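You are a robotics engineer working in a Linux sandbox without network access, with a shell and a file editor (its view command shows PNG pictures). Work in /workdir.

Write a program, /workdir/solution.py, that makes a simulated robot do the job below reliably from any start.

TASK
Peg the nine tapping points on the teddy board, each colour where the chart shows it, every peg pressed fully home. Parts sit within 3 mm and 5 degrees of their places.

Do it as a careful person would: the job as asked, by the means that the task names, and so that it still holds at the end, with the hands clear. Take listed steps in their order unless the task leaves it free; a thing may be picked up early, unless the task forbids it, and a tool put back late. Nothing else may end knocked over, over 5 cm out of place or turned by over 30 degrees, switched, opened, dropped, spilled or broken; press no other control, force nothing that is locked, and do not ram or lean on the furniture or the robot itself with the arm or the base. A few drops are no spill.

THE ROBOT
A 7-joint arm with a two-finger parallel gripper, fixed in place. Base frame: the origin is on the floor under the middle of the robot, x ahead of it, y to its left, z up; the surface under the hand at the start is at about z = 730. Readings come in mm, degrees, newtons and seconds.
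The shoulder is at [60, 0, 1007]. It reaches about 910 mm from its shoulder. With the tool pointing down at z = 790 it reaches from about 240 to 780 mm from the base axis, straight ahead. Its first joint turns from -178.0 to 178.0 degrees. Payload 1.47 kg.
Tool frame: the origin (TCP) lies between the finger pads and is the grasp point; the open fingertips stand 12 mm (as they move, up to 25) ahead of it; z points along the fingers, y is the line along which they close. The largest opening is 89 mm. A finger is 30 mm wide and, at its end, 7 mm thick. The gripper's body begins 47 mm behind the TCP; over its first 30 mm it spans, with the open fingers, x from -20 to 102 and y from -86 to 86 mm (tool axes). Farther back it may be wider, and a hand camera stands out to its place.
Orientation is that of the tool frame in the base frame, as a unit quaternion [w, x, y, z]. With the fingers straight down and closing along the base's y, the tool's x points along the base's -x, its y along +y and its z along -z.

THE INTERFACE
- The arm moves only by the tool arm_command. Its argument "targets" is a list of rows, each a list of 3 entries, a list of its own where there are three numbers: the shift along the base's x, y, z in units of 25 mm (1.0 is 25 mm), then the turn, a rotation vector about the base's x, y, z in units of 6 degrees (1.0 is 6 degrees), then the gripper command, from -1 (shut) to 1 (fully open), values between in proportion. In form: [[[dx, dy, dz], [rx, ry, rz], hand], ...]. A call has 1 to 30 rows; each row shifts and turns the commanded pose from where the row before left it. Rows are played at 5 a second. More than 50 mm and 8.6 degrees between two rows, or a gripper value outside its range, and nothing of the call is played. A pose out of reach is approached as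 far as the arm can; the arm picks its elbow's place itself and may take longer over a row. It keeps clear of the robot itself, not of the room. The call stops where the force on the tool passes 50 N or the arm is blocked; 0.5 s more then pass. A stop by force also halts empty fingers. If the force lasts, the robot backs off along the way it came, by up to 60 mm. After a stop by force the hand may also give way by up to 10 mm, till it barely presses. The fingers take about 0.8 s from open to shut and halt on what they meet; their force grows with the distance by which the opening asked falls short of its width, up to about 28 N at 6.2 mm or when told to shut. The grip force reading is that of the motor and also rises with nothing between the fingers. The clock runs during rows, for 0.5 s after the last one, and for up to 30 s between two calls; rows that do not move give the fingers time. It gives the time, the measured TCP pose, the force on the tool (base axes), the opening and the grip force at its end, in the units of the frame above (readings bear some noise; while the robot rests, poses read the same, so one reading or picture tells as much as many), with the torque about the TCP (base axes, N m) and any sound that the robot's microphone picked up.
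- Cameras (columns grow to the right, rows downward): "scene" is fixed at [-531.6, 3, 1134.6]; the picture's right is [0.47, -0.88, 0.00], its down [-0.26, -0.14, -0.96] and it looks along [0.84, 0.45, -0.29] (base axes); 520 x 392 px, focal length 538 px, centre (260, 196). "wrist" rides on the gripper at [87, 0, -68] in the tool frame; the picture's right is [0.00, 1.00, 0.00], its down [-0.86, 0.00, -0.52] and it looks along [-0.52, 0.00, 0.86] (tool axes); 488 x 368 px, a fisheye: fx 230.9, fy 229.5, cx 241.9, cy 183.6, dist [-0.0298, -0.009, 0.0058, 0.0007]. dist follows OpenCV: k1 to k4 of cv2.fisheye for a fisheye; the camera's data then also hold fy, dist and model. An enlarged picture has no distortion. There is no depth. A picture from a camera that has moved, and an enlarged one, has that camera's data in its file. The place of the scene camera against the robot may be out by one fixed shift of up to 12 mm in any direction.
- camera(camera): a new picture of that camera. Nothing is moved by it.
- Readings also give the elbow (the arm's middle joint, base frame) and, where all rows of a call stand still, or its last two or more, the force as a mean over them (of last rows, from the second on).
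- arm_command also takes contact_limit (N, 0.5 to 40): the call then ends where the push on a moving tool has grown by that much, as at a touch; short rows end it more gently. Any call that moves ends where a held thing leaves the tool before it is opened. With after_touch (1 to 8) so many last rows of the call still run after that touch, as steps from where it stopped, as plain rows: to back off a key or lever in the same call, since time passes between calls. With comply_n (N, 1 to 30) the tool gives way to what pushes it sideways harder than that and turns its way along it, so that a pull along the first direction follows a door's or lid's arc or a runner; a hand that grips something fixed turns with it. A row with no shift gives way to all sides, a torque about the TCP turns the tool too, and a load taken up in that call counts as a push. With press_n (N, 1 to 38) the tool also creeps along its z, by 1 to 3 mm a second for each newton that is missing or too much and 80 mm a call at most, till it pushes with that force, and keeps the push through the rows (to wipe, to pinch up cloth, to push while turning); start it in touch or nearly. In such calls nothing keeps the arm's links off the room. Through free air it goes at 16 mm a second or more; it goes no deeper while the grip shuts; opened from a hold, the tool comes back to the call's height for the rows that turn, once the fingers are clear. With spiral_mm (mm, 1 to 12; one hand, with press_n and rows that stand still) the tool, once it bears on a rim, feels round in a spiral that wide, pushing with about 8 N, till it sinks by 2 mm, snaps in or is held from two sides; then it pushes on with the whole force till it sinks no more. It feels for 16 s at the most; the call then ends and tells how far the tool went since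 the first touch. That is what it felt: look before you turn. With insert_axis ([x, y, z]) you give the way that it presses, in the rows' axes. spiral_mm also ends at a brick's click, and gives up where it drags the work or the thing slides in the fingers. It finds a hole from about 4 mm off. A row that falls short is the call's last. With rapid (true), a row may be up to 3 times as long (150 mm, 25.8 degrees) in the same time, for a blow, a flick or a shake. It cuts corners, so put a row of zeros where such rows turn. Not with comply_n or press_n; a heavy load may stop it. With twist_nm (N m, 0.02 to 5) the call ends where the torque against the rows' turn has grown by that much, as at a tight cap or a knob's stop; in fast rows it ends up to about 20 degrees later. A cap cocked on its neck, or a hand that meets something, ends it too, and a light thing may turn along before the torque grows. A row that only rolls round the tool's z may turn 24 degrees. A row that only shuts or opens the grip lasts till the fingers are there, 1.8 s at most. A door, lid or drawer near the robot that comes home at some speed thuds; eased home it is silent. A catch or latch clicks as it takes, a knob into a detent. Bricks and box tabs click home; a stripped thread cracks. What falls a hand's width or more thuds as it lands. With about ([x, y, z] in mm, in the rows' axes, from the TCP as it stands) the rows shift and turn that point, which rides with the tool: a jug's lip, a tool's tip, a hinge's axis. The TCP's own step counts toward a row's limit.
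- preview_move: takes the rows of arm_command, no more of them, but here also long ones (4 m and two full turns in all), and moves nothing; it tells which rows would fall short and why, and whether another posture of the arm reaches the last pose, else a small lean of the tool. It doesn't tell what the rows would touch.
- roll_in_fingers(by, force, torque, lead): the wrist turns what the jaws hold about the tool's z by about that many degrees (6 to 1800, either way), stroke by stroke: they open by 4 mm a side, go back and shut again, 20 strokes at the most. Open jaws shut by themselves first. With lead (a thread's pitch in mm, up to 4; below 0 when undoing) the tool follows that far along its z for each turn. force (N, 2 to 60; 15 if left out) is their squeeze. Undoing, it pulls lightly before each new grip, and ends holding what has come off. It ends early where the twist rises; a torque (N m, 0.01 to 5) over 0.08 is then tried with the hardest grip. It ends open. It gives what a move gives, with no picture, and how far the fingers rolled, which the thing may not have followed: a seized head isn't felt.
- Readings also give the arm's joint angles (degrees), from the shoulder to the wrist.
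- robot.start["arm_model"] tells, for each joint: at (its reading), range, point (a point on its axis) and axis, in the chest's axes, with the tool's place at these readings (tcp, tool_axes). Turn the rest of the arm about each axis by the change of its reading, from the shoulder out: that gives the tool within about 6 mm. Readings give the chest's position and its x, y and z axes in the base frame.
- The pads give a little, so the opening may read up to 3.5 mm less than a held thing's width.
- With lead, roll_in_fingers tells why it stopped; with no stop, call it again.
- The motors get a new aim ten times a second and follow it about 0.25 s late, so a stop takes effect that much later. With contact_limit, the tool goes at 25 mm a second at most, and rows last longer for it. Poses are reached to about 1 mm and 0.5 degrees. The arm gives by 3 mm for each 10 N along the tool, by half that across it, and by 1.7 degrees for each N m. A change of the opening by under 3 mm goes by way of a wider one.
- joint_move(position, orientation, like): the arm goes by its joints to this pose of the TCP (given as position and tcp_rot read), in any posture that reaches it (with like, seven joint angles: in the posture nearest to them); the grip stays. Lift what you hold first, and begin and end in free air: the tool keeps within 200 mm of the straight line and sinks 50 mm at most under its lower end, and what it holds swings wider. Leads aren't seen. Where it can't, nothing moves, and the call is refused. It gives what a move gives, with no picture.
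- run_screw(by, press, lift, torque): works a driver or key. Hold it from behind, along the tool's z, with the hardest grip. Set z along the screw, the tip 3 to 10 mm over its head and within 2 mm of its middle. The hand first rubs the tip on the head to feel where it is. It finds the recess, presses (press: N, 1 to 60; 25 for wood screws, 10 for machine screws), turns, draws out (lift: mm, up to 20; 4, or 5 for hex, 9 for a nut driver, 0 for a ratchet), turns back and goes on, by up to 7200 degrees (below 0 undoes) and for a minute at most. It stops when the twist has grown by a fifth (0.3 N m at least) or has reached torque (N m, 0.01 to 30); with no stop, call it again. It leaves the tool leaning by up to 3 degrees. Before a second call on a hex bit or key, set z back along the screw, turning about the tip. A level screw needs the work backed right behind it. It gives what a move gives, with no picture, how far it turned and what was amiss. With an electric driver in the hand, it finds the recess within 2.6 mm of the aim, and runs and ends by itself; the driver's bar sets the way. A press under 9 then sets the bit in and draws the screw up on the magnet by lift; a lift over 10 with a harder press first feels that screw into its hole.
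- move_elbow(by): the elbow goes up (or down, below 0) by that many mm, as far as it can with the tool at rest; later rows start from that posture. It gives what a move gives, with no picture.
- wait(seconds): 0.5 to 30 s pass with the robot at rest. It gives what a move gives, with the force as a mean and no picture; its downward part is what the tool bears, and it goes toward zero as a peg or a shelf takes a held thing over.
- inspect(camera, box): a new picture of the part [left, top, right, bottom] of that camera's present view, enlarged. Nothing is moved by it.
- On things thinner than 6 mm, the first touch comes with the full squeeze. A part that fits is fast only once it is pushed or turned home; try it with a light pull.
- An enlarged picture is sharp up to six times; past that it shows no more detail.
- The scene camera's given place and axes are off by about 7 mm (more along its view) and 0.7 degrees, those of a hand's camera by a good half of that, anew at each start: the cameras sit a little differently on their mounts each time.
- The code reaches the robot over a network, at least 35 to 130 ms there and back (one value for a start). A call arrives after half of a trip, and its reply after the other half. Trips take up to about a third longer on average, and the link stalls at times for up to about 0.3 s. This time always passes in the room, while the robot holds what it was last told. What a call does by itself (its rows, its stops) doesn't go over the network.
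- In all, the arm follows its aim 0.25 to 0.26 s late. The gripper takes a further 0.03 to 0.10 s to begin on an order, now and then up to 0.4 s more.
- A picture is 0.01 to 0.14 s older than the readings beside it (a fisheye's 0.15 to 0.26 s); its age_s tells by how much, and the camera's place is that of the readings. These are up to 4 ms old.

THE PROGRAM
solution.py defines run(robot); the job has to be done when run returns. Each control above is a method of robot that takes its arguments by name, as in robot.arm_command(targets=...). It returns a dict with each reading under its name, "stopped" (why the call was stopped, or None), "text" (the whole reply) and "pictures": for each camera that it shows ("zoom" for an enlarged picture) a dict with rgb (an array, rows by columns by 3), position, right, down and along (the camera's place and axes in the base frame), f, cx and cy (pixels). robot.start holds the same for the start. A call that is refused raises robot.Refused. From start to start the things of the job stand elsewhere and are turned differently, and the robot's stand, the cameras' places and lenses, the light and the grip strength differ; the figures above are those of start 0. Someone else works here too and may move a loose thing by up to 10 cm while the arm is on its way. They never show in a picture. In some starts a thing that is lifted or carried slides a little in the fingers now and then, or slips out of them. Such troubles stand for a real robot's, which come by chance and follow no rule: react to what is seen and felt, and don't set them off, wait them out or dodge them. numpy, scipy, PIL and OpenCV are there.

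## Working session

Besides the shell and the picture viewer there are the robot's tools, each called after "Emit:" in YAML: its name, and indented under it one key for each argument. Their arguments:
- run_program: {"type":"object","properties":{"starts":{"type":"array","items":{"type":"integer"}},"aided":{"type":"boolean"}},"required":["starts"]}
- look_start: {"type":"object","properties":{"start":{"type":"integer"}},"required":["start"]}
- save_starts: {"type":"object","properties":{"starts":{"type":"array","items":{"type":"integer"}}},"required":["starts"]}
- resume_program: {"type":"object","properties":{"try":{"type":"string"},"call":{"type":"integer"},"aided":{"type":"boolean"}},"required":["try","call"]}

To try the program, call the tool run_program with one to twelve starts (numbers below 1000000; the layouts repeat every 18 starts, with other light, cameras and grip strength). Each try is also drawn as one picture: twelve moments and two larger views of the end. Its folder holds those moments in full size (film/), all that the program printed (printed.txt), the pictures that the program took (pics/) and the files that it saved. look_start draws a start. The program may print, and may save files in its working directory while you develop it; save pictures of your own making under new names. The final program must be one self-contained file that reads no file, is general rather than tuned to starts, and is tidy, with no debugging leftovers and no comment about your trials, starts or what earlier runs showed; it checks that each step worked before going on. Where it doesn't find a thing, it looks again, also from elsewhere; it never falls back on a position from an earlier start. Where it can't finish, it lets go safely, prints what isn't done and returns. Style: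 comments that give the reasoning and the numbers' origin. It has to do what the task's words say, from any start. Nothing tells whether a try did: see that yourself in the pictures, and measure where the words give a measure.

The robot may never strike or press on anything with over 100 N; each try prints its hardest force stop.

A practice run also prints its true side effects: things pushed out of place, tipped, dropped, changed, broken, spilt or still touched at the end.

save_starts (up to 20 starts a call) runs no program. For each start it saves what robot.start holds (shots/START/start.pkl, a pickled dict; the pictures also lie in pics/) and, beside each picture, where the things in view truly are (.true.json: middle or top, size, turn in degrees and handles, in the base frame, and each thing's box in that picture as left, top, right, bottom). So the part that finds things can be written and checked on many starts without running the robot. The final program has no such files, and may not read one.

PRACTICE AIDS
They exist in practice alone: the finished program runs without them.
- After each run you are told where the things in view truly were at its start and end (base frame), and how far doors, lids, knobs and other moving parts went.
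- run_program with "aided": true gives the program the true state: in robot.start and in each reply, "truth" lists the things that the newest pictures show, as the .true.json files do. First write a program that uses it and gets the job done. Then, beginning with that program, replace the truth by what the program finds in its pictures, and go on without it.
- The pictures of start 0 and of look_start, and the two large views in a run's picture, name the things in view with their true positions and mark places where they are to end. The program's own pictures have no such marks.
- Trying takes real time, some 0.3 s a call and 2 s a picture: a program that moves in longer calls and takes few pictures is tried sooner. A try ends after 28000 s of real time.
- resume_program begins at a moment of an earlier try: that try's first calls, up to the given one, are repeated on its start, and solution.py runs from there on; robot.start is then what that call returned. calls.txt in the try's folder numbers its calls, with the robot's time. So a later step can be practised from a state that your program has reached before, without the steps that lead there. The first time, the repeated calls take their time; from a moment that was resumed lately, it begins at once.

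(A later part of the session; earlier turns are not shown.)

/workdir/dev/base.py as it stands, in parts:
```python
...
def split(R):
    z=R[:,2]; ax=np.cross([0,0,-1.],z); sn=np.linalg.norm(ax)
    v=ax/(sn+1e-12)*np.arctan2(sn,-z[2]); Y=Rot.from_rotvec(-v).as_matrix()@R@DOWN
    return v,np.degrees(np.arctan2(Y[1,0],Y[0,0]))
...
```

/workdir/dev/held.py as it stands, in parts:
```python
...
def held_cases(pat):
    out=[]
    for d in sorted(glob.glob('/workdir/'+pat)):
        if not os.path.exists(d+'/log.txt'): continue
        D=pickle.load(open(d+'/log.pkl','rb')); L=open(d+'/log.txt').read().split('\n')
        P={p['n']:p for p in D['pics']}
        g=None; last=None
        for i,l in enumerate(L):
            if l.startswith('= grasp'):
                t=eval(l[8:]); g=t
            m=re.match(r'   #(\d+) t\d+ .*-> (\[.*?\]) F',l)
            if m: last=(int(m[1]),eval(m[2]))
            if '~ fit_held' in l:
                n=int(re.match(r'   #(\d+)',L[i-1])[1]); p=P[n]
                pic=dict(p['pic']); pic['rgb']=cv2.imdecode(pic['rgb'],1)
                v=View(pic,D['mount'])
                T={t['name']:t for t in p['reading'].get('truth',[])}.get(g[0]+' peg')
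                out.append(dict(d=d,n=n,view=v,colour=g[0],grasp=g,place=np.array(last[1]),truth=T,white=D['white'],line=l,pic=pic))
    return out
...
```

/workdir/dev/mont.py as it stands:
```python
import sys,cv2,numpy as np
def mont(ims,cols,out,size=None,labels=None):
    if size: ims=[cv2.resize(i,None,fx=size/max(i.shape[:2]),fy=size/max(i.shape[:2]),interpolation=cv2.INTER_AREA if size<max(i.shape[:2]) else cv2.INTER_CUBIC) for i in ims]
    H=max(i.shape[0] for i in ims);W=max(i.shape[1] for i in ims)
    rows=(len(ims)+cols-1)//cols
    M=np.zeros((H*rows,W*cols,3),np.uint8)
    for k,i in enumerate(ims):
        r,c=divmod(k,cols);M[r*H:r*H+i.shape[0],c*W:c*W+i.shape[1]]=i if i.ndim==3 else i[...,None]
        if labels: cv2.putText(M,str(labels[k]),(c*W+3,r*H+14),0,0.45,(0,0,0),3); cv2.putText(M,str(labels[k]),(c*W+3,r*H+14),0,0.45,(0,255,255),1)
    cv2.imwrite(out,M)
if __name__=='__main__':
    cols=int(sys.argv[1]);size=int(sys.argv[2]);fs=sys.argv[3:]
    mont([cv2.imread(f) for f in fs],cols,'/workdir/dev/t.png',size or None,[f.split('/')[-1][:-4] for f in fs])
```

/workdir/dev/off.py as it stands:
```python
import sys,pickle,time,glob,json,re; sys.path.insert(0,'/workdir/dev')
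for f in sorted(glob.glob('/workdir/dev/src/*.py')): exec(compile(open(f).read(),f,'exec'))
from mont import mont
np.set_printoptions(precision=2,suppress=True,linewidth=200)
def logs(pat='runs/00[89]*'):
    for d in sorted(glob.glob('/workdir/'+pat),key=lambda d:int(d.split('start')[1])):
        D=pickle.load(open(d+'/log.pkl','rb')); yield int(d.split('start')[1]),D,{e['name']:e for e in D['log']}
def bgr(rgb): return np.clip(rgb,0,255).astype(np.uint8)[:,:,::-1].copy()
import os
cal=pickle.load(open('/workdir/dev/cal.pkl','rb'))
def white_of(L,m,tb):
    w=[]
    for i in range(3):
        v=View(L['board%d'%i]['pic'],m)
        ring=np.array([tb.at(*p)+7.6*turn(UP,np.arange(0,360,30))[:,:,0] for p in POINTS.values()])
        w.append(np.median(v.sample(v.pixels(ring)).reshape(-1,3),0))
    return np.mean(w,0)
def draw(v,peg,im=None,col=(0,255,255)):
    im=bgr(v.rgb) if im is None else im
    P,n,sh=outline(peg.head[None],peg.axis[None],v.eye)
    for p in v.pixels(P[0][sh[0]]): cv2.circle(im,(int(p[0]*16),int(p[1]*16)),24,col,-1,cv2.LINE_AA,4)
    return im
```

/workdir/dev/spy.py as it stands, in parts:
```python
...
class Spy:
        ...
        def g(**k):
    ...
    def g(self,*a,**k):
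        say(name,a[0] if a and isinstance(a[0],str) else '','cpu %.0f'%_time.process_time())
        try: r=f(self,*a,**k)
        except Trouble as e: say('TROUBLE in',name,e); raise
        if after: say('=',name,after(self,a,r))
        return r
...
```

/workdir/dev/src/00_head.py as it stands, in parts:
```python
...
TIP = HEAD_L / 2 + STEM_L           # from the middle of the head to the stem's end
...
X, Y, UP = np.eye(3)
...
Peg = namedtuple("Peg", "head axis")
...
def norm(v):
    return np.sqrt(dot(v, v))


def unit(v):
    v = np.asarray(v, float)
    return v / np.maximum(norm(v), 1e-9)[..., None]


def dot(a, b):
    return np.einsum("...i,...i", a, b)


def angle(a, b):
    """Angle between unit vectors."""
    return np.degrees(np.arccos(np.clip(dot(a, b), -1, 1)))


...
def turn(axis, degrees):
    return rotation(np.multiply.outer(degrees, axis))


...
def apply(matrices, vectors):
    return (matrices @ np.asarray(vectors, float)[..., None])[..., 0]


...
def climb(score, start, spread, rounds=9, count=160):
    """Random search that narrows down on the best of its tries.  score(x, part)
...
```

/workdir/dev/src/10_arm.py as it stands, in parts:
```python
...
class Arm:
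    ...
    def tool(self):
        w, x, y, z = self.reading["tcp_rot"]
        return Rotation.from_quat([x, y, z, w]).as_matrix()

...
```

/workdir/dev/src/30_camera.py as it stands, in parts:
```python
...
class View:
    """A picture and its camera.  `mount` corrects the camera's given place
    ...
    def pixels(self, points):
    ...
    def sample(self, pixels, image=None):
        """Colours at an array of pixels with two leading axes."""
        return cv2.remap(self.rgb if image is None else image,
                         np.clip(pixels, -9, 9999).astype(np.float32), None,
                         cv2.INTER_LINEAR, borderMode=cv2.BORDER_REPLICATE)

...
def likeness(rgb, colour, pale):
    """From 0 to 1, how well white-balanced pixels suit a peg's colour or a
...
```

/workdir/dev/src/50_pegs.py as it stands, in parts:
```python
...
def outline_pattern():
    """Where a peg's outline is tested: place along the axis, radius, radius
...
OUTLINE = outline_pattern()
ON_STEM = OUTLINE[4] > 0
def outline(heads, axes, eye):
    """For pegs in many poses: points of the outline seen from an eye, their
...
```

View /workdir/dev/t.png

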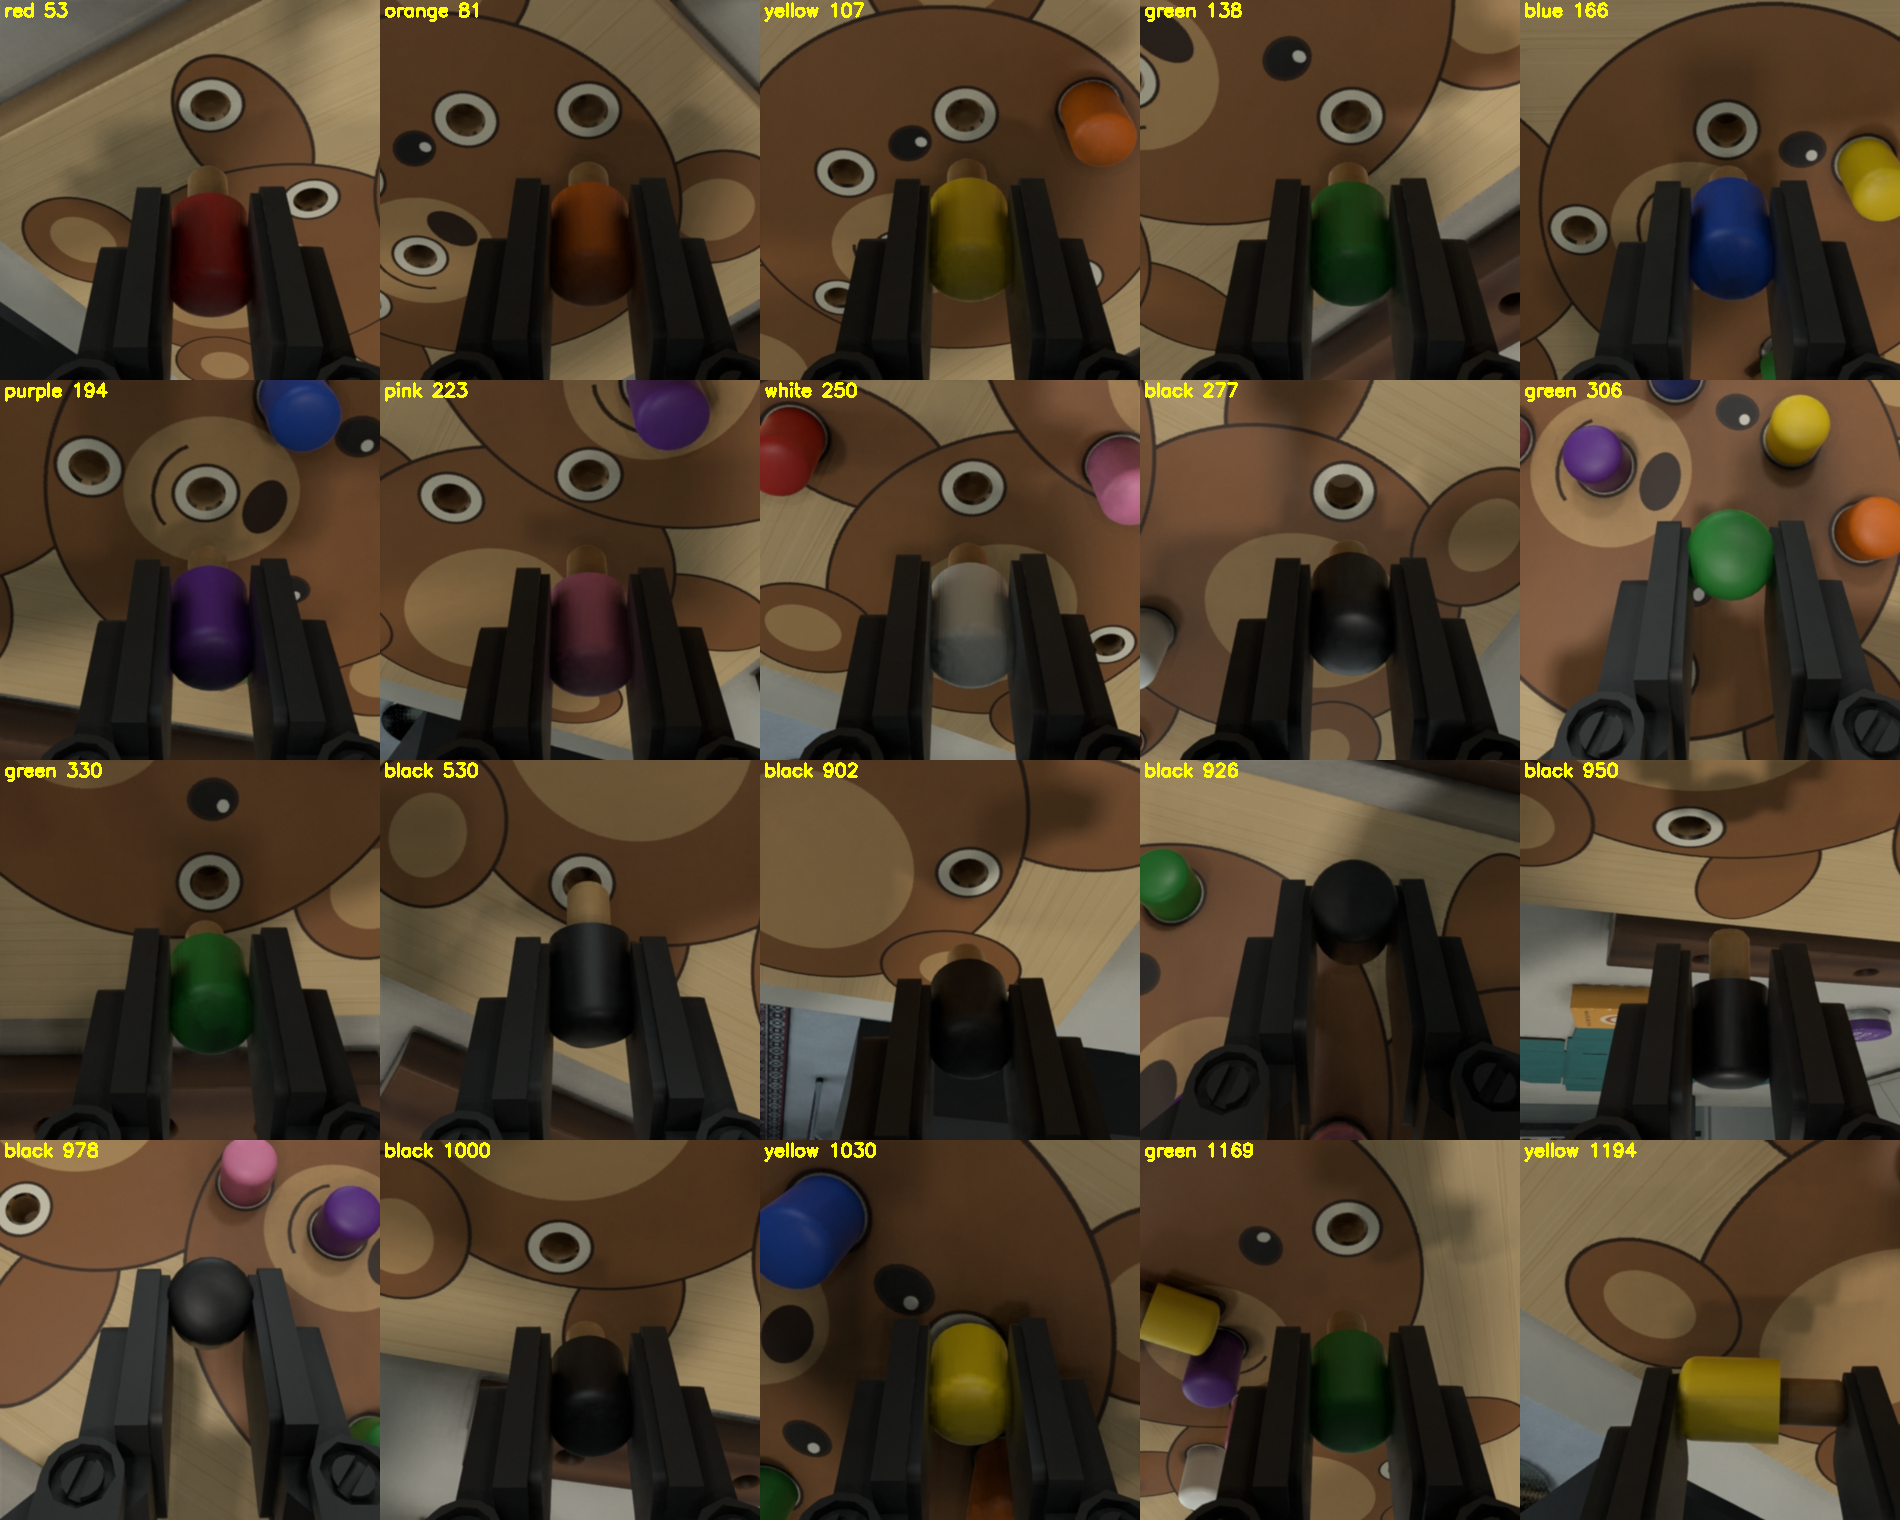

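```bash
cd /workdir; for r in 4 9; do grep -E '^(= grasp|= carry|  ~ fit_held)|left the tool' runs/010_start$r/log.txt | cut -c1-100 | sed 's/= grasp//; s/= carry//; s/~ fit_held//' | awk '{printf "%s%s", (/lean/?"\n":" |"), $0}' | sed -E "s/'lean ([0-9]+)', \[[^|]*/L\1 /" | cut -c1-200; echo; done; cat runs/010_start9/calls.txt | sed -n 55,59p | cut -c1-300
```

```text
 ('red', [0.2, -0.0, 18.9], 8.2, L7 |   (0.29, [0.1, -0.5, 0.0], 2.1) | ('red', [0.3, -0.5, 18.9], 6.1, 'err [-0.2, 0.6, -0.0] tilt 1.3/0')
 ('orange', [0.4, -0.0, 18.8], 1.1, L0 |   (0.21, [-0.5, -0.4, 0.4], 0.3) | ('orange', [-0.1, -0.4, 19.2], 0.8, 'err [0.1, 0.5, -0.7] tilt 1.2/1')
 ('yellow', [0.8, -0.0, 18.5], 0.9, L0 |   (0.21, [-0.2, -0.9, 2.5], 10.0) | ('yellow', [0.6, -0.9, 21.0], 10.9, 'err [-0.2, 1.0, -0.5] tilt 10.9/0')
 ('green', [-0.1, 0.0, 19.6], 0.7, L0 |   (0.14, [-0.7, -0.4, 1.4], 22.5) | ('green', [-0.8, -0.4, 21.0], 23.2, 'err [0.8, 1.1, -0.8] tilt 23.2/1')
 ('blue', [3.1, 0.0, 20.1], -7.6, L8 |   (0.3, [-0.3, -0.3, 0.7], 5.6) | ('blue', [2.8, -0.3, 20.9], -2.0, 'err [0.1, 0.8, -0.8] tilt 5.3/1')
 ('purple', [-0.2, 0.0, 19.8], -0.2, L0 |   (0.15, [-0.1, -0.0, -0.1], 2.4) | ('purple', [-0.2, -0.0, 19.7], -2.6, 'err [-0.6, 0.8, -0.2] tilt 2.5/0')
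 ('pink', [0.6, 0.0, 18.4], 8.7, L7 |   (0.06, [0.1, 1.1, 0.2], 4.2) | ('pink', [0.7, 1.1, 18.6], 4.5, 'err [0.8, -0.2, 0.1] tilt 3.2/1')
 ('white', [-0.6, -0.0, 18.6], 0.3, L0 |   (0.06, [-0.4, -0.9, 0.5], 0.1) | ('white', [-1.0, -0.9, 19.0], 0.3, 'err [-0.9, 0.8, -0.2] tilt 0.3/1')
 ('black', [2.8, 0.0, 19.7], -6.8, L7 |   (0.18, [-1.6, 0.1, 1.1], 0.7) | ('black', [1.2, 0.1, 20.8], -7.5, 'err [-1.2, 1.2, -1.3] tilt 0.4/1')
 ('green', [8.6, -0.0, 20.7], -44.8, L42 |   (0.27, [1.4, -0.5, -1.9], 0.8) | ('green', [10.0, -0.5, 18.9], -44.0, 'err [-0.9, 0.3, 2.7] tilt 0.7/1')
 ('green', [-0.7, -0.0, 20.3], -9.8, L20 |   (0.11, [-3.2, -0.4, 4.7], 14.5) | ('green', [-3.9, -0.4, 25.0], 4.7, 'err [0.3, -0.1, -3.8] tilt 12.3/1')
 ('green', [0.9, 0.0, 17.2], -1.0, L0 
 ('purple', [-0.9, 0.0, 19.7], 0.7, L0 
 ('pink', [-0.4, -0.0, 19.4], 6.4, L0 
 ('black', [2.8, 0.0, 19.3], -6.6, L22 |   (0.37, [2.1, 0.1, 1.4], 29.6) | ('black', [4.8, 0.1, 20.6], 23.1, 'err [-0.1, 0.1, -1.0] tilt 30.7/30')
 ('red', [-0.1, 0.0, 19.0], 0.7, L0 
 ('black', [5.9, 0.0, 19.8], 12.1, L8 |   (0.13, [-3.0, -0.6, -6.8], 2.1) | ('black', [3.0, -0.6, 12.9], 10.0, 'err [1.4, 1.1, 8.2] tilt 4.7/16')
 ('black', [9.2, 0.0, 20.4], -59.9, L30 |   (0.2, [2.3, -0.2, 0.2], 19.7) | ('black', [11.5, -0.2, 20.5], -40.3, 'err [1.0, -4.1, 0.7] tilt 18.2/3')
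 ('black', [-9.3, 0.0, 22.0], 30.6, L60 |   (0.38, [1.7, 0.0, -1.7], 5.6) | ('black', [-7.6, 0.0, 20.3], 36.2, 'err [-1.1, 3.0, 0.0] tilt 6.4/1')
 ('black', [8.9, -0.0, 20.6], -51.9, L41 |   (0.3, [1.5, 0.0, -1.1], 7.9) | ('black', [10.4, 0.0, 19.5], -44.0, 'err [-0.8, 1.0, 2.6] tilt 8.5/3')
 ('black', [-0.2, -0.0, 19.2], 1.6, L14 |   (0.14, [-0.6, -0.2, 1.1], 6.2) | ('black', [-0.7, -0.2, 20.3], -4.5, 'err [-0.9, 0.3, -0.3] tilt 11.9/13')
 ('yellow', [0.1, -0.0, 19.3], -2.5, L8 |   (0.23, [1.2, 0.1, 0.1], 0.4) | ('yellow', [1.3, 0.1, 19.4], -2.9, 'err [-1.6, 2.4, 1.3] tilt 2.7/6')
 ('blue', [1.0, -0.0, 18.9], -0.1, L0 
 ('white', [-0.5, 0.0, 19.0], 4.3, L0 
 ('red', [-0.8, 0.0, 19.1], 2.7, L0 
 ('pink', [-0.1, 0.0, 19.2], -7.5, L0 
 ('purple', [-0.3, 0.0, 19.4], -8.8, L0 
 ('green', [0.1, 0.0, 18.7], 6.9, L2 |   (0.04, [-2.1, -0.2, 1.9], 6.1) | ('green', [-2.0, -0.2, 20.7], 0.8, 'err [-1.6, 1.1, -1.7] tilt 6.5/6')
 ('yellow', [9.6, -7.0, 20.2], -180.0, L4 |   (0.4, [-2.4, -1.1, 1.4], 0.0) | ('yellow', [7.2, -8.1, 21.7], 0.0, 'err [-2.1, -0.0, -1.2] tilt 90.0/94')
 ('yellow', [9.1, -0.0, 22.3], -30.9, L58 |   (0.31, [0.9, -0.3, -0.1], 2.3) | ('yellow', [10.0, -0.3, 22.2], -33.2, 'err [-0.3, 1.1, 1.3] tilt 3.4/2')
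 ('yellow', [0.4, -0.0, 17.8], -1.9, L0 
 ('blue', [-0.2, 0.0, 19.3], 0.8, L0 
 ('white', [-0.3, 0.0, 19.1], 3.8, L0 
 ('red', [0.4, -0.0, 19.0], 2.6, L0 
 ('pink', [0.1, 0.0, 19.1], 10.9, L0 
 ('purple', [-0.1, 0.0, 19.4], -19.4, L0 
 ('green', [-0.8, 0.0, 17.7], 1.0, L0 
 ('yellow', [-0.5, 0.0, 16.8], 0.6, L0 
 ('blue', [-0.6, 0.0, 19.1], -0.0, L0 
 ('white', [0.2, 0.0, 18.4], -0.3, L0 
 ('red', [-0.5, -0.0, 19.8], -0.0, L0 
 ('pink', [-0.2, 0.0, 18.8], -0.5, L0 
 ('purple', [0.2, -0.0, 19.3], 5.2, L0 
 ('green', [0.3, 0.0, 18.1], -4.6, L0 
 ('white', [0.5, 0.0, 18.8], -2.9, L0 
 ('blue', [-0.2, -0.0, 18.5], 0.8, L0 
 ('red', [-0.1, 0.0, 18.9], -0.6, L0 
 ('pink', [0.2, 0.0, 19.7], 6.4, L0 
 ('purple', [-0.9, -0.0, 18.5], 4.9, L0 
 ('red', [-0.0, 0.0, 19.2], 3.5, L0 
 ('blue', [-0.0, 0.0, 19.8], 1.1, L0 
 ('white', [-0.3, 0.0, 18.9], 1.1, L0 
 ('blue', [0.4, 0.0, 19.2], 0.6, L0 
 ('pink', [-0.1, 0.0, 19.3], 2.2, L0 


 ('red', [-6.2, -0.0, 19.6], -14.5, L15 |   #57 t100 12 [-194.5, -228.1, 0.5]  -> [271.1, 422.0, 835.2] F [1.0, 0.2, 0.3] gap 0.0 stopped in  |TROUBLE in carry stopped on the way: stopped in row 11: t
 ('orange', [0.0, 0.0, 19.5], 0.5, L0 |   (0.19, [0.7, -0.5, 0.2], 0.9) | ('orange', [0.7, -0.5, 19.6], -0.4, 'err [-0.9, 0.2, 0.6] tilt 0.4/1')
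 ('yellow', [0.3, -0.0, 17.6], 0.5, L0 |   (0.17, [-0.3, 0.4, 0.9], 0.0) | ('yellow', [-0.0, 0.4, 18.5], 0.5, 'err [-0.9, -0.9, -1.1] tilt 0.5/0')
 ('green', [1.1, 0.0, 18.9], 0.2, L0 |   (0.08, [-1.2, 0.6, 0.6], 0.4) | ('green', [-0.1, 0.6, 19.5], -0.1, 'err [-0.5, 0.1, -1.6] tilt 0.3/1')
 ('blue', [0.3, -0.0, 18.7], 8.1, L7 |   (0.25, [-1.1, 0.7, 0.9], 1.6) | ('blue', [-0.9, 0.7, 19.6], 6.5, 'err [-1.5, -1.0, -1.4] tilt 1.0/0')
 ('purple', [0.3, 0.0, 18.6], -0.2, L0 |   (0.15, [0.1, -0.3, 0.1], 1.0) | ('purple', [0.4, -0.3, 18.8], 0.8, 'err [-0.1, -0.3, -0.4] tilt 0.7/0')
 ('pink', [-0.1, 0.0, 18.6], -7.1, L8 |   (0.08, [-7.4, 0.3, 1.1], 41.4) | ('pink', [-7.5, 0.3, 19.8], -48.4, 'err [-6.0, -10.8, -0.5] tilt 40.7/0')
 ('white', [-0.8, -0.0, 19.0], 8.1, L6 |   (0.04, [-10.8, -0.7, -9.1], 2.8) | ('white', [-11.6, -0.7, 9.9], 10.9, 'err [-7.3, -5.3, 10.2] tilt 3.5/1')
 ('black', [0.0, -0.0, 16.8], -0.2, L1 |   (0.26, [-0.7, 0.3, -0.3], 1.0) | ('black', [-0.7, 0.3, 16.6], 0.8, 'err [0.3, -0.5, -0.3] tilt 1.0/1')
 ('red', [12.3, 0.0, 21.9], -82.1, L12 |   (0.27, [-0.5, 0.3, -0.0], 2.5) | ('red', [11.8, 0.3, 21.9], -79.6, 'err [-0.3, -0.1, -0.5] tilt 87.0/88')
 ('blue', [-0.3, -0.0, 17.4], -1.5, L0 
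 ('white', [-0.1, -0.0, 19.1], -1.0, L0 
 ('red', [-9.2, -0.0, 21.7], 20.0, L60 |   (0.3, [-1.2, -0.4, 1.9], 9.6) | ('red', [-10.4, -0.4, 23.7], 29.6, 'err [-0.3, -1.3, -0.9] tilt 7.0/7')
 ('red', [0.2, -0.0, 18.9], -3.0, L0 
 ('yellow', [-0.3, 0.0, 17.3], -1.3, L0 
 ('pink', [-6.6, -0.0, 22.7], 55.7, L18 |   (0.22, [0.4, 0.2, 1.5], 7.2) | ('pink', [-6.2, 0.2, 24.2], 48.5, 'err [-1.2, 1.2, -0.7] tilt 11.7/2')
 ('black', [-6.3, 0.0, 24.0], 106.3, L51 |   (0.2, [1.7, 0.2, 2.7], 27.9) | ('black', [-4.6, 0.2, 26.7], 134.2, 'err [7.8, -7.5, 5.3] tilt 119.2/66')
 ('pink', [9.1, 0.0, 20.8], -45.9, L44 |   (0.24, [1.8, 0.1, -0.4], 5.1) | ('pink', [11.0, 0.1, 20.5], -40.7, 'err [1.9, -0.7, 1.0] tilt 4.3/1')
 ('pink', [-0.1, 0.0, 19.1], -1.4, L4 |   (0.09, [1.1, -0.7, -1.0], 27.0) | ('pink', [1.1, -0.7, 18.2], 25.5, 'err [2.9, -3.5, 2.6] tilt 25.7/3')
 ('pink', [0.0, 0.0, 21.8], -10.7, L10 |   (0.07, [-7.4, -0.0, 1.6], 36.6) | ('pink', [-7.4, -0.0, 23.4], -47.3, 'err [-6.4, -10.3, -0.8] tilt 39.5/3')
 ('red', [-0.9, -0.0, 19.3], 2.5, L0 
 ('black', [-9.0, 0.0, 22.6], 28.2, L61 |   (0.37, [-1.4, -0.2, 2.6], 3.6) | ('black', [-10.4, -0.2, 25.2], 31.8, 'err [1.2, -2.0, -1.8] tilt 1.9/1')
 ('black', [0.0, -0.0, 19.1], -23.7, L13 |   (0.22, [0.9, -0.4, 2.8], 35.1) | ('black', [1.0, -0.4, 21.9], 11.5, 'err [0.4, -1.3, -1.3] tilt 19.1/17')
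 ('yellow', [-0.1, -0.0, 17.1], 2.1, L0 
 ('black', [6.5, 0.0, 19.0], 5.7, L4 |   (0.24, [-1.8, -0.1, 1.4], 12.1) | ('black', [4.6, -0.1, 20.4], -6.4, 'err [-0.6, -1.0, -0.9] tilt 21.5/23')
 ('pink', [0.4, -0.0, 21.9], 82.1, L6 |   (0.13, [-0.6, 1.2, 1.6], 5.4) | ('pink', [-0.2, 1.2, 23.5], 76.8, 'err [-1.6, -0.1, -1.8] tilt 84.3/90')
 ('pink', [-8.7, 0.0, 22.1], 31.7, L57 |   (0.17, [-1.6, 0.4, 1.9], 5.2) | ('pink', [-10.3, 0.4, 24.0], 36.9, 'err [-2.4, 1.7, -1.2] tilt 6.9/3')
 ('orange', [-0.2, 0.0, 18.8], -0.9, L0 
 ('green', [0.4, 0.0, 17.4], -5.4, L0 
 ('purple', [-0.2, -0.0, 17.5], -14.4, L0 
 ('white', [-0.1, 0.0, 19.3], -1.5, L6 |   (0.02, [-2.7, -0.7, -1.1], 8.7) | ('white', [-2.9, -0.7, 18.2], 7.2, 'err [-0.5, 1.0, 1.4] tilt 7.1/4')
 ('blue', [-0.6, -0.0, 18.2], -0.1, L0 
 ('white', [-0.2, -0.0, 18.9], -2.2, L0 
 ('yellow', [0.2, 0.0, 19.3], -2.1, L3 |   (0.14, [-1.4, 0.6, 2.1], 0.2) | ('yellow', [-1.2, 0.6, 21.4], -2.0, 'err [-1.3, -0.7, -1.3] tilt 1.8/3')
 ('yellow', [0.5, 0.0, 18.1], 0.0, L1 |   (0.17, [-0.8, 0.5, -0.1], 0.1) | ('yellow', [-0.3, 0.5, 18.0], 0.1, 'err [-0.3, -0.6, -0.4] tilt 0.2/1')
 ('yellow', [0.2, -0.0, 17.4], 0.2, L1 |   (0.16, [-0.8, 1.0, 0.3], 0.2) | ('yellow', [-0.6, 1.0, 17.6], 0.0, 'err [-0.8, -0.7, -0.1] tilt 0.2/1')
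 ('black', [-6.2, 0.0, 23.9], 97.9, L57 |   (0.18, [-0.6, -0.5, 3.9], 29.0) | ('black', [-6.9, -0.5, 27.8], 126.9, 'err [-8.0, 7.2, 6.2] tilt 119.4/64')
 ('red', [0.2, -0.0, 18.9], 0.7, L2 |   (0.27, [-0.3, 0.0, 1.3], 10.9) | ('red', [-0.1, 0.0, 20.2], 11.5, 'err [-0.4, 1.0, -0.7] tilt 11.3/2')
 ('black', [-8.7, -0.0, 20.6], 44.2, L46 |   (0.38, [-0.7, 0.6, 0.7], 0.5) | ('black', [-9.4, 0.6, 21.3], 44.8, 'err [-2.1, 0.9, -0.8] tilt 0.4/1')
 ('green', [0.4, 0.0, 19.9], 0.8, L7 |   (0.09, [3.2, 0.4, -0.6], 22.1) | ('green', [3.7, 0.4, 19.3], 22.9, 'err [3.9, -3.0, 3.7] tilt 22.7/14')
 ('purple', [2.9, -0.0, 18.9], -16.8, L13 |   (0.1, [-0.9, -0.7, 4.5], 30.9) | ('purple', [2.0, -0.7, 23.4], 14.1, 'err [-0.1, -2.7, -3.9] tilt 21.7/19')
 ('green', [1.1, 0.0, 21.1], -82.3, L7 |   (0.05, [-0.2, -0.1, 0.7], 1.4) | ('green', [0.8, -0.1, 21.8], -83.6, 'err [-0.3, -0.1, -0.4] tilt 83.4/83')
 ('blue', [-4.2, -0.0, 18.4], 0.0, L0 
 ('white', [0.1, 0.0, 19.2], 1.1, L0 
 ('yellow', [0.3, -0.0, 16.8], -0.2, L0 
 ('green', [-9.3, -0.0, 22.4], 29.3, L59 |   (0.31, [0.4, -0.5, 1.7], 1.3) | ('green', [-8.9, -0.5, 24.1], 30.7, 'err [-0.5, 0.3, -0.4] tilt 0.9/1')
 ('green', [0.3, -0.0, 19.4], -23.2, L20 |   (0.11, [-7.2, -0.4, 2.1], 24.5) | ('green', [-6.9, -0.4, 21.5], -47.7, 'err [2.2, -10.2, -1.1] tilt 40.2/9')
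 ('purple', [-0.1, -0.0, 17.5], 11.3, L0 
 ('green', [-9.1, 0.0, 22.5], 12.9, L57 |   (0.3, [0.2, 0.1, 1.3], 9.5) | ('green', [-8.9, 0.1, 23.8], 22.5, 'err [-0.1, -1.1, -1.0] tilt 0.1/2')

55 95.5 s arm_command
56 97.0 s arm_command
57 99.8 s arm_command
58 101.4 s arm_command
59 103.9 s arm_command
```

```bash
cd /workdir; cat > dev/t12.py <<'E'
exec(open('/workdir/dev/held.py').read().split("if __name__")[0])
C=held_cases('runs/010*')
ims=[]
for n,dd in ((1194,'4'),(107,'4'),(138,'4'),(223,'4'),(250,'4'),(950,'4')):
    c=[c for c in C if c['n']==n and c['d'].endswith(dd)][0]
    im=bgr(255*(c['view'].rgb/255*1.5).clip(0,1)**0.8)[190:430,130:370]
    ims.append(cv2.resize(im,None,fx=2.6,fy=2.6,interpolation=cv2.INTER_CUBIC))
mont(ims,3,'/workdir/dev/t.png')
E
python3 dev/t12.py
```

```text
(no output)
```

View /workdir/dev/t.png

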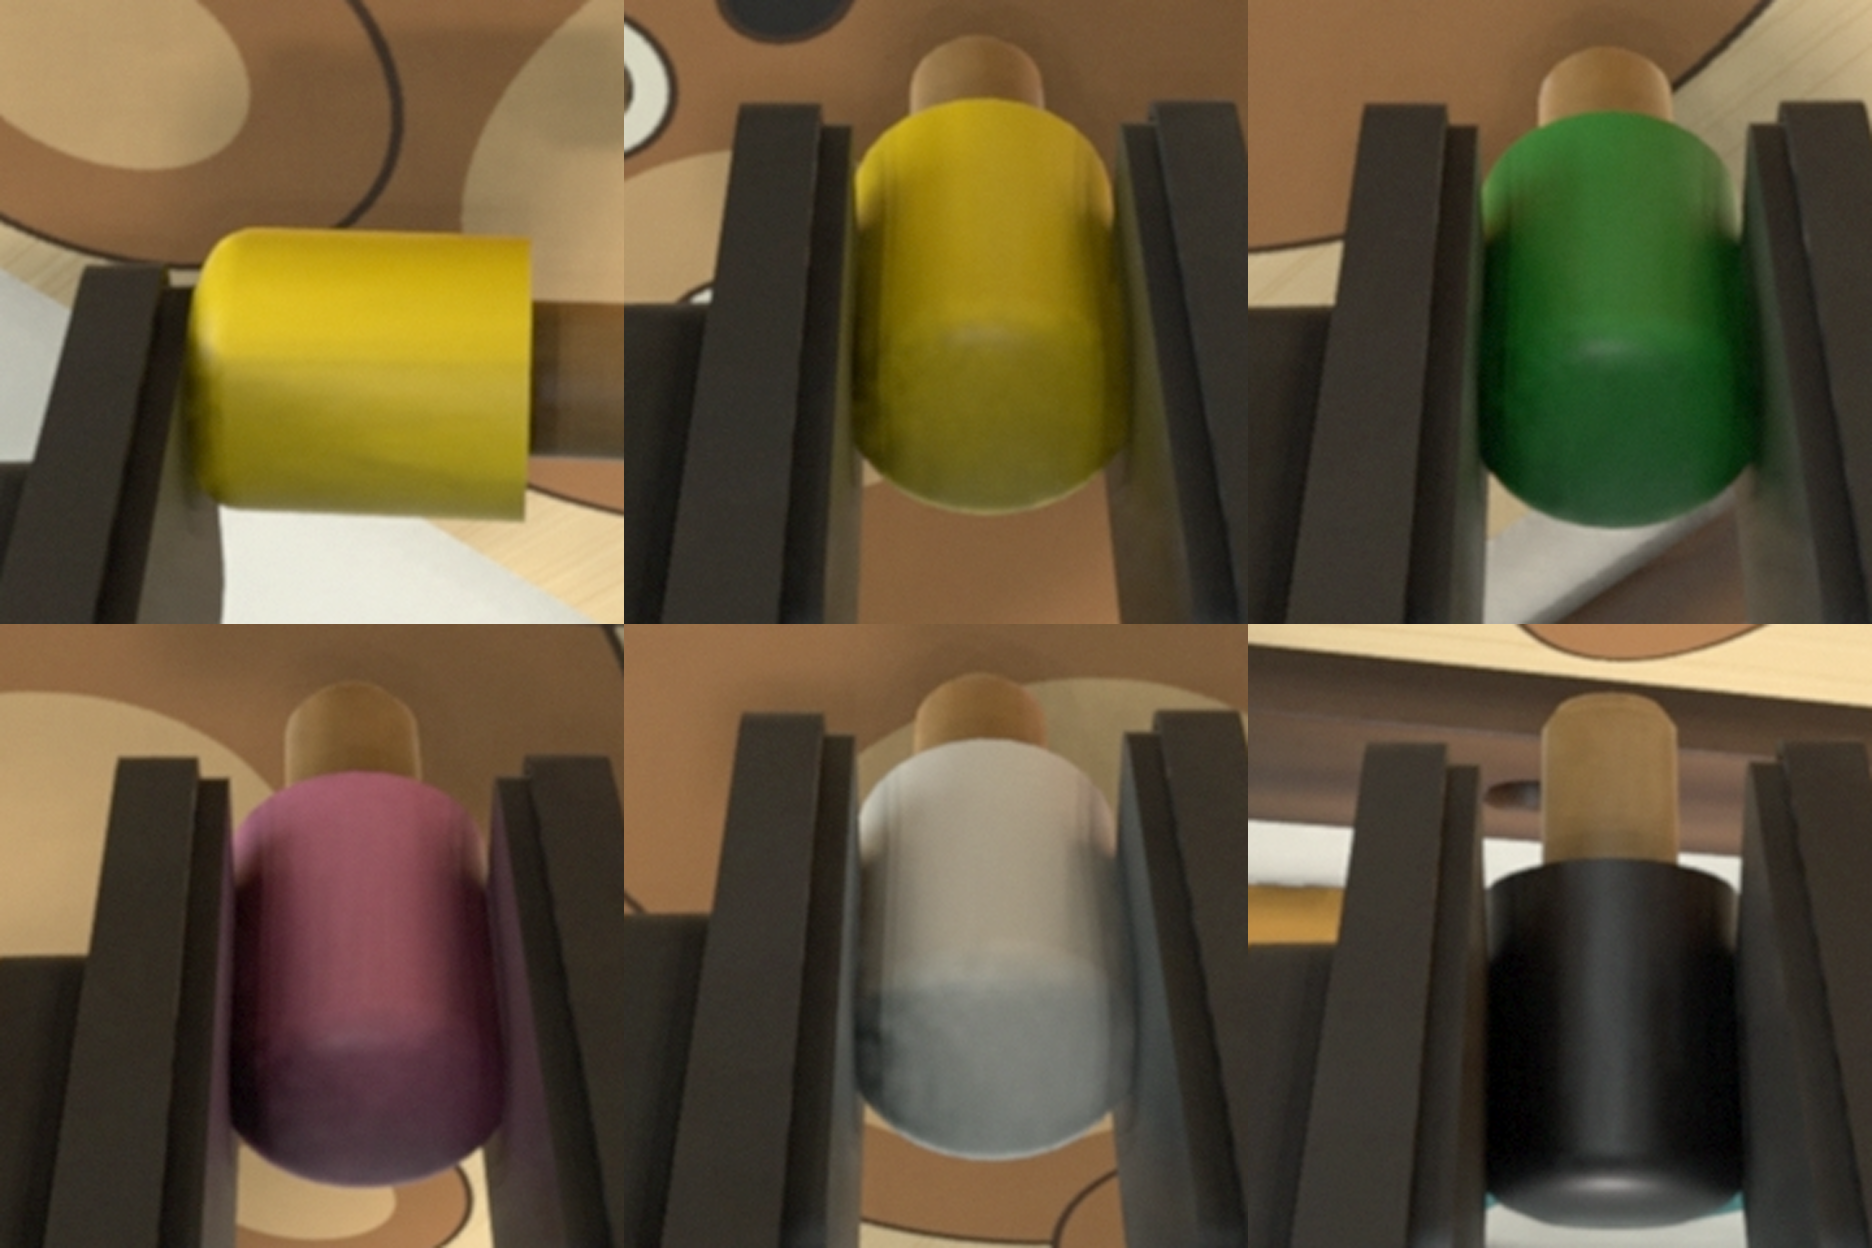

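```bash
cd /workdir; cat > dev/held.py <<'E'
exec(open('/workdir/dev/off.py').read())
def quat(q): w,x,y,z=q; return Rotation.from_quat([x,y,z,w]).as_matrix()
def axes_of(p): return np.stack([unit(p[k]) for k in ('right','down','along')],1)
def load(d):
    D=pickle.load(open(d+'/log.pkl','rb'))
    for p in D['pics']: p['pic']['rgb']=cv2.imdecode(p['pic']['rgb'],1)
    w=D['start']['pictures']['wrist']; R0=quat(D['start']['tcp_rot']); K=axes_of(w).T@R0; off=(np.array(w['position'])-D['start']['position'])@R0
    for p in D['pics']:
        p['tool']=axes_of(p['pic'])@K; p['place']=np.array(p['pic']['position'])-p['tool']@off
        p['T']={t['name']:t for t in p['reading'].get('truth',[])}
    D['L']=open(d+'/log.txt').read().split('\n'); D['P']={p['n']:p for p in D['pics']}
    return D
def held_cases(pat):
    out=[]
    for d in sorted(glob.glob('/workdir/'+pat)):
        if not os.path.exists(d+'/log.txt'): continue
        D=load(d); L=D['L']; g=None
        for i,l in enumerate(L):
            if l.startswith('= grasp'): g=eval(l[8:])
            if '~ fit_held' in l:
                n=int(re.match(r'   #(\d+)',L[i-1])[1]); p=D['P'][n]
                if abs(g[1][1])>3: continue
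                prior=Peg(np.array(g[1]),turn(Y,g[2])[:,2])
                T=p['T'].get(g[0]+' peg')
                if T is None: continue
                c=(np.array(T['centre'])-p['place'])@p['tool']-(prior.head+7*prior.axis)
                out.append(dict(d=d[-10:],n=n,view=View(p['pic'],D['mount']),colour=g[0],prior=prior,place=p['place'],tool=p['tool'],white=D['white'],off=c,dt=angle(p['tool']@prior.axis,-UP)-T['tilt']))
    return out
if __name__=='__main__':
    C=held_cases(sys.argv[1] if len(sys.argv)>1 else 'runs/010*')
    for c in C: print(c['d'],c['n'],c['colour'],c['off'].round(1),round(c['dt'],1))
    pickle.dump([{**c,'view':(c['view'].picture,c['view'].eye,c['view'].axes),'prior':tuple(c['prior'])} for c in C],open('/workdir/dev/held.pkl','wb'))
E
export OMP_NUM_THREADS=1; python3 dev/held.py | awk '{printf "%-62s%s",$0,(NR%2?"":"\n")}'
```

```text
010_start4 53 red [-0.3  1.2 -0.3] 0.9                        010_start4 81 orange [-0.1  1.2 -0.3] 0.6                     
010_start4 107 yellow [0.7 1.4 1.6] 1.2                       010_start4 138 green [ 0.8  1.2 -0.1] -0.2                    
010_start4 166 blue [-0.6  0.6 -0.8] -0.7                     010_start4 194 purple [-1.3  1.2 -0.2] 0.7                    
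010_start4 223 pink [-0.1  1.8  0.4] 0.3                      010_start4 250 white [ 0.4  1.6 -0.1] -0.5                    
010_start4 277 black [ 1.4  0.3 -0.2] 0.2                     010_start4 306 green [-0.6  1.  -0.6] -0.8                    
010_start4 330 green [-1.   0.3  0.8] 1.2                     010_start4 530 black [ 5.2  0.7 -0.3] -28.7                   
010_start4 902 black [-1.7  1.4  1. ] -13.6                   010_start4 926 black [ 1.7 -0.  -0.6] -0.7                    
010_start4 950 black [-0.6  1.2 -0.5] 0.0                     010_start4 978 black [-0.6  0.5 -0.7] -2.3                    
010_start4 1000 black [-2.4  1.1  0.5] -7.3                   010_start4 1030 yellow [-2.   0.8  1.2] -3.7                  
010_start4 1169 green [0.1 1.5 0.1] -6.0                      010_start4 1216 yellow [-0.9  1.   0. ] -1.0                  
010_start9 74 orange [-0.   0.   0.5] -0.3                    010_start9 103 yellow [ 1.5 -0.8 -0.6] 0.7                    
010_start9 132 green [ 0.2 -0.5 -1.1] -0.4                    010_start9 159 blue [ 1.2 -0.9 -1. ] 0.6                      
010_start9 184 purple [ 0.7 -1.8 -0.3] 0.0                    010_start9 211 pink [ 1.5 -0.7 -0.2] 0.5                      
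010_start9 236 white [ 0.8 -0.3 -0.6] -0.2                    010_start9 256 black [ 0.7 -1.  -0.7] -1.0                    
010_start9 287 red [ 0.2 -0.8 -0.4] 1.5                       010_start9 340 red [1.1 0.4 0.1] -4.4                         
010_start9 410 pink [ 0.6 -1.4  0.1] 2.5                      010_start9 472 black [-8.8 -0.8  7.1] 25.4                    
010_start9 491 pink [ 0.6 -1.4 -1. ] -0.2                     010_start9 513 pink [ 0.1 -0.8  1. ] -1.7                     
010_start9 543 pink [ 1.7 -0.4 -0.2] -0.1                     010_start9 594 black [ 0.8  0.3 -0.7] 0.7                     
010_start9 659 black [ 7.7 -0.8  1.7] -0.9                    010_start9 718 black [-1.5  0.1  0.1] -13.7                   
010_start9 745 pink [ 0.9 -1.6  0.4] -0.4                     010_start9 766 pink [ 1.4 -1.3 -1.1] -1.0                     
010_start9 863 white [-0.4 -1.3 -0.2] -2.4                    010_start9 929 yellow [ 0.8 -0.9  0.5] -1.1                   
010_start9 958 yellow [ 0.5 -1.  -1. ] -1.0                   010_start9 984 yellow [ 1.2 -0.7 -0.3] -1.0                   
010_start9 1017 black [-11.2   0.1   7.7] 26.4                010_start9 1039 red [ 0.7 -0.2  0.5] -1.6                     
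010_start9 1076 black [ 1.  -1.3 -1.7] -0.1                   010_start9 1098 green [ 1.4 -1.6  2.6] -13.4                  
010_start9 1119 purple [ 7.1 -0.9  0.9] -9.9                  010_start9 1216 green [ 0.4 -1.8  0.2] -1.0                   
010_start9 1300 green [ 0.5 -0.3  1.4] -0.3                   010_start9 1325 green [ 1.7 -0.1  0.5] 6.7                    
010_start9 1587 green [ 2.4  0.7 -0.8] 7.6                    
```

```bash
cd /workdir; cat > dev/t13.py <<'E'
exec(open('/workdir/dev/off.py').read())
C=pickle.load(open('/workdir/dev/held.pkl','rb'))
for c in C:
    pic,eye,axes=c['view']; v=View(pic); v.eye,v.axes=eye,axes; c['view']=v; c['prior']=Peg(*c['prior'])
C=[c for c in C if norm(c['off']*[1,0,1])<2.2 and abs(c['dt'])<2]
print(len(C))
class Edges:
    def __init__(s,view,colour,white,k=0.03,mix=0.0):
        s.view=view; rgb=cv2.GaussianBlur(view.rgb,(0,0),0.8)/np.float32(white); s.roots=np.sqrt(rgb); s.k=k; s.mix=mix
        s.like=likeness(rgb,colour,0.4).astype(np.float32)
    def __call__(s,heads,axes,width):
        view=s.view
        points,outward,shown=outline(heads,axes,view.eye)
        middle=view.pixels(points); step=view.pixels(points+outward)-middle
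        edge=norm(view.sample(middle-width*step,s.roots)-view.sample(middle+width*step,s.roots))
        good=edge/(edge+s.k)
        if s.mix: good*=np.where(ON_STEM,1,1-s.mix+s.mix*view.sample(middle-(width+0.6)*step,s.like))
        return ((good-0.35)*shown*W).mean(1)
W=np.ones(OUTLINE.shape[1]); 
def fit(ev,place,tool,held,lam):
    def poses(x): return held.head+x[:,:3],apply(turn(Y,x[:,3]),held.axis)
    def score(x,part):
        heads,axes=poses(x)
        moved=np.log1p(dot(x,x/np.array([3,1,3,6])**2))
        return ev(place+heads@tool.T,axes@tool.T,0.22+1.2*part**2)-lam*moved
    tries=np.random.default_rng(0).normal(size=(3000,4))*[4,0,4,10]
    starts=[np.zeros(4),*tries[np.argsort(-score(tries,1))[:2]]]
    best,x=max((climb(score,start,np.array([1.5,0.4,1.5,5])) for start in starts),key=lambda f:f[0])
    return best,Peg(*(p[0] for p in poses(x[None]))),x
if __name__=='__main__':
  for dome in (3,4,5):
    DOME=dome; OUTLINE=outline_pattern()
    for sides in (1,0):
      W[:14]=sides
      R=[]
      for c in C:
        ev=Edges(c['view'],c['colour'],c['white'])
        s,p,x=fit(ev,c['place'],c['tool'],c['prior'],0.003)
        tip=c['tool']@(p.head+TIP*p.axis-c['prior'].head-TIP*c['prior'].axis)
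        R.append([s,*x,norm(tip[:2])])
      R=np.array(R); print(dome,sides,'med',np.median(R,0),'mad',1.48*np.median(abs(R-np.median(R,0)),0),'n>2.5mm',(R[:,5]>2.5).sum(),'n>6deg',(abs(R[:,4])>6).sum(),flush=True)
E
export OMP_NUM_THREADS=1; python3 dev/t13.py
```

```text
36
3 1 med [ 0.39 -1.06 -0.37  2.17 -0.62  1.57] mad [0.05 1.25 0.32 1.34 2.14 0.89] n>2.5mm 5 n>6deg 3
3 0 med [ 0.26 -0.96 -0.36  2.05 -1.13  1.48] mad [0.04 0.75 0.39 1.27 1.24 0.57] n>2.5mm 3 n>6deg 3
4 1 med [ 0.39 -0.72 -0.35  1.57 -0.58  1.08] mad [0.04 1.11 0.3  1.29 1.74 0.63] n>2.5mm 3 n>6deg 4
4 0 med [ 0.26 -0.37 -0.39  1.24 -0.9   0.87] mad [0.04 0.72 0.29 1.1  1.52 0.52] n>2.5mm 3 n>6deg 3
5 1 med [ 0.38  0.09 -0.31  0.54 -0.52  0.81] mad [0.04 0.79 0.37 1.18 1.81 0.38] n>2.5mm 2 n>6deg 3
5 0 med [ 0.26  0.19 -0.35  0.34 -0.42  0.75] mad [0.04 0.73 0.31 0.99 2.09 0.31] n>2.5mm 4 n>6deg 4
```

```bash
cd /workdir; cat > dev/t14.py <<'E'
exec(open('/workdir/dev/t13.py').read().split("if __name__")[0])
import itertools
rnd=np.random.default_rng(1)
for k,mix,lam in ((0.03,0,0.003),(0.03,0,0.012),(0.015,0,0.008),(0.03,0.3,0.008),(0.06,0.3,0.008)):
  out=[]
  for amp in (0,1):
    R=[];bad=[]
    rnd=np.random.default_rng(1)
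    for c in C:
        ev=Edges(c['view'],c['colour'],c['white'],k,mix); t=c['prior']
        d=amp*rnd.normal(size=4)*[2.5,0,3,5]
        pr=Peg(t.head+d[:3],turn(Y,d[3])@t.axis)
        s,p,x=fit(ev,c['place'],c['tool'],pr,lam)
        tip=c['tool']@(p.head+TIP*p.axis-t.head-TIP*t.axis); tip0=c['tool']@(pr.head+TIP*pr.axis-t.head-TIP*t.axis)
        R.append([s,norm(tip[:2]),abs(tip[2]),angle(p.axis,t.axis),norm(tip0[:2])])
        if amp==0 and (R[-1][1]>2.2 or R[-1][3]>6): bad.append((c['d'][-1],c['n'],c['colour'],x.round(0).tolist()))
    R=np.array(R); print(k,mix,lam,'amp',amp,'med',np.median(R,0),'p90',np.percentile(R,90,0),'n>2.5mm',(R[:,1]>2.5).sum(),'n>6deg',(R[:,3]>6).sum(),bad,flush=True)
E
export OMP_NUM_THREADS=1; python3 dev/t14.py
```

```text
36
0.03 0 0.003 amp 0 med [0.38 0.81 0.61 1.6  0.  ] p90 [0.48 1.8  1.76 3.74 0.  ] n>2.5mm 2 n>6deg 3 [('4', 166, 'blue', [-1.0, 1.0, 1.0, 7.0]), ('9', 543, 'pink', [0.0, -1.0, 1.0, 11.0]), ('9', 1039, 'red', [1.0, -0.0, 1.0, 9.0]), ('9', 1076, 'black', [-2.0, -0.0, 2.0, 1.0])]
0.03 0 0.003 amp 1 med [0.38 1.   0.8  1.68 1.73] p90 [0.48 3.83 1.96 9.29 5.14] n>2.5mm 6 n>6deg 6 []
0.03 0 0.012 amp 0 med [0.38 0.72 0.48 1.25 0.  ] p90 [0.47 1.24 1.57 2.55 0.  ] n>2.5mm 2 n>6deg 2 [('9', 543, 'pink', [-0.0, -1.0, 1.0, 11.0]), ('9', 1039, 'red', [1.0, -0.0, 1.0, 9.0])]
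0.03 0 0.012 amp 1 med [0.37 1.   0.98 1.47 1.73] p90 [0.47 1.85 2.21 5.07 5.14] n>2.5mm 3 n>6deg 4 []
0.015 0 0.008 amp 0 med [0.46 0.72 0.4  0.97 0.  ] p90 [0.55 1.64 1.69 6.15 0.  ] n>2.5mm 3 n>6deg 4 [('4', 166, 'blue', [-1.0, 1.0, 1.0, 7.0]), ('4', 330, 'green', [-1.0, 1.0, 2.0, 10.0]), ('9', 543, 'pink', [0.0, -1.0, 1.0, 11.0]), ('9', 1039, 'red', [1.0, -0.0, 1.0, 10.0])]
0.015 0 0.008 amp 1 med [0.44 1.16 0.99 1.84 1.73] p90 [ 0.54  4.79  2.22 10.42  5.14] n>2.5mm 7 n>6deg 8 []
0.03 0.3 0.008 amp 0 med [0.33 0.81 0.85 1.5  0.  ] p90 [0.41 2.3  1.99 6.05 0.  ] n>2.5mm 4 n>6deg 4 [('4', 166, 'blue', [-1.0, 1.0, 0.0, 6.0]), ('4', 926, 'black', [2.0, 0.0, 3.0, 21.0]), ('9', 543, 'pink', [-0.0, -1.0, 1.0, 11.0]), ('9', 1039, 'red', [0.0, -0.0, 2.0, 10.0]), ('9', 1076, 'black', [-2.0, -0.0, 2.0, 1.0])]
0.03 0.3 0.008 amp 1 med [0.32 0.91 1.1  1.68 1.73] p90 [0.4  3.82 2.14 8.25 5.14] n>2.5mm 5 n>6deg 5 []
0.06 0.3 0.008 amp 0 med [0.24 0.78 0.71 1.35 0.  ] p90 [0.31 1.72 1.8  3.03 0.  ] n>2.5mm 3 n>6deg 2 [('9', 543, 'pink', [-0.0, -1.0, 1.0, 11.0]), ('9', 1039, 'red', [1.0, -0.0, 1.0, 10.0]), ('9', 1076, 'black', [-2.0, -0.0, 2.0, 1.0])]
0.06 0.3 0.008 amp 1 med [0.24 0.86 0.75 1.82 1.73] p90 [0.31 2.29 2.05 3.45 5.14] n>2.5mm 4 n>6deg 3 []
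```

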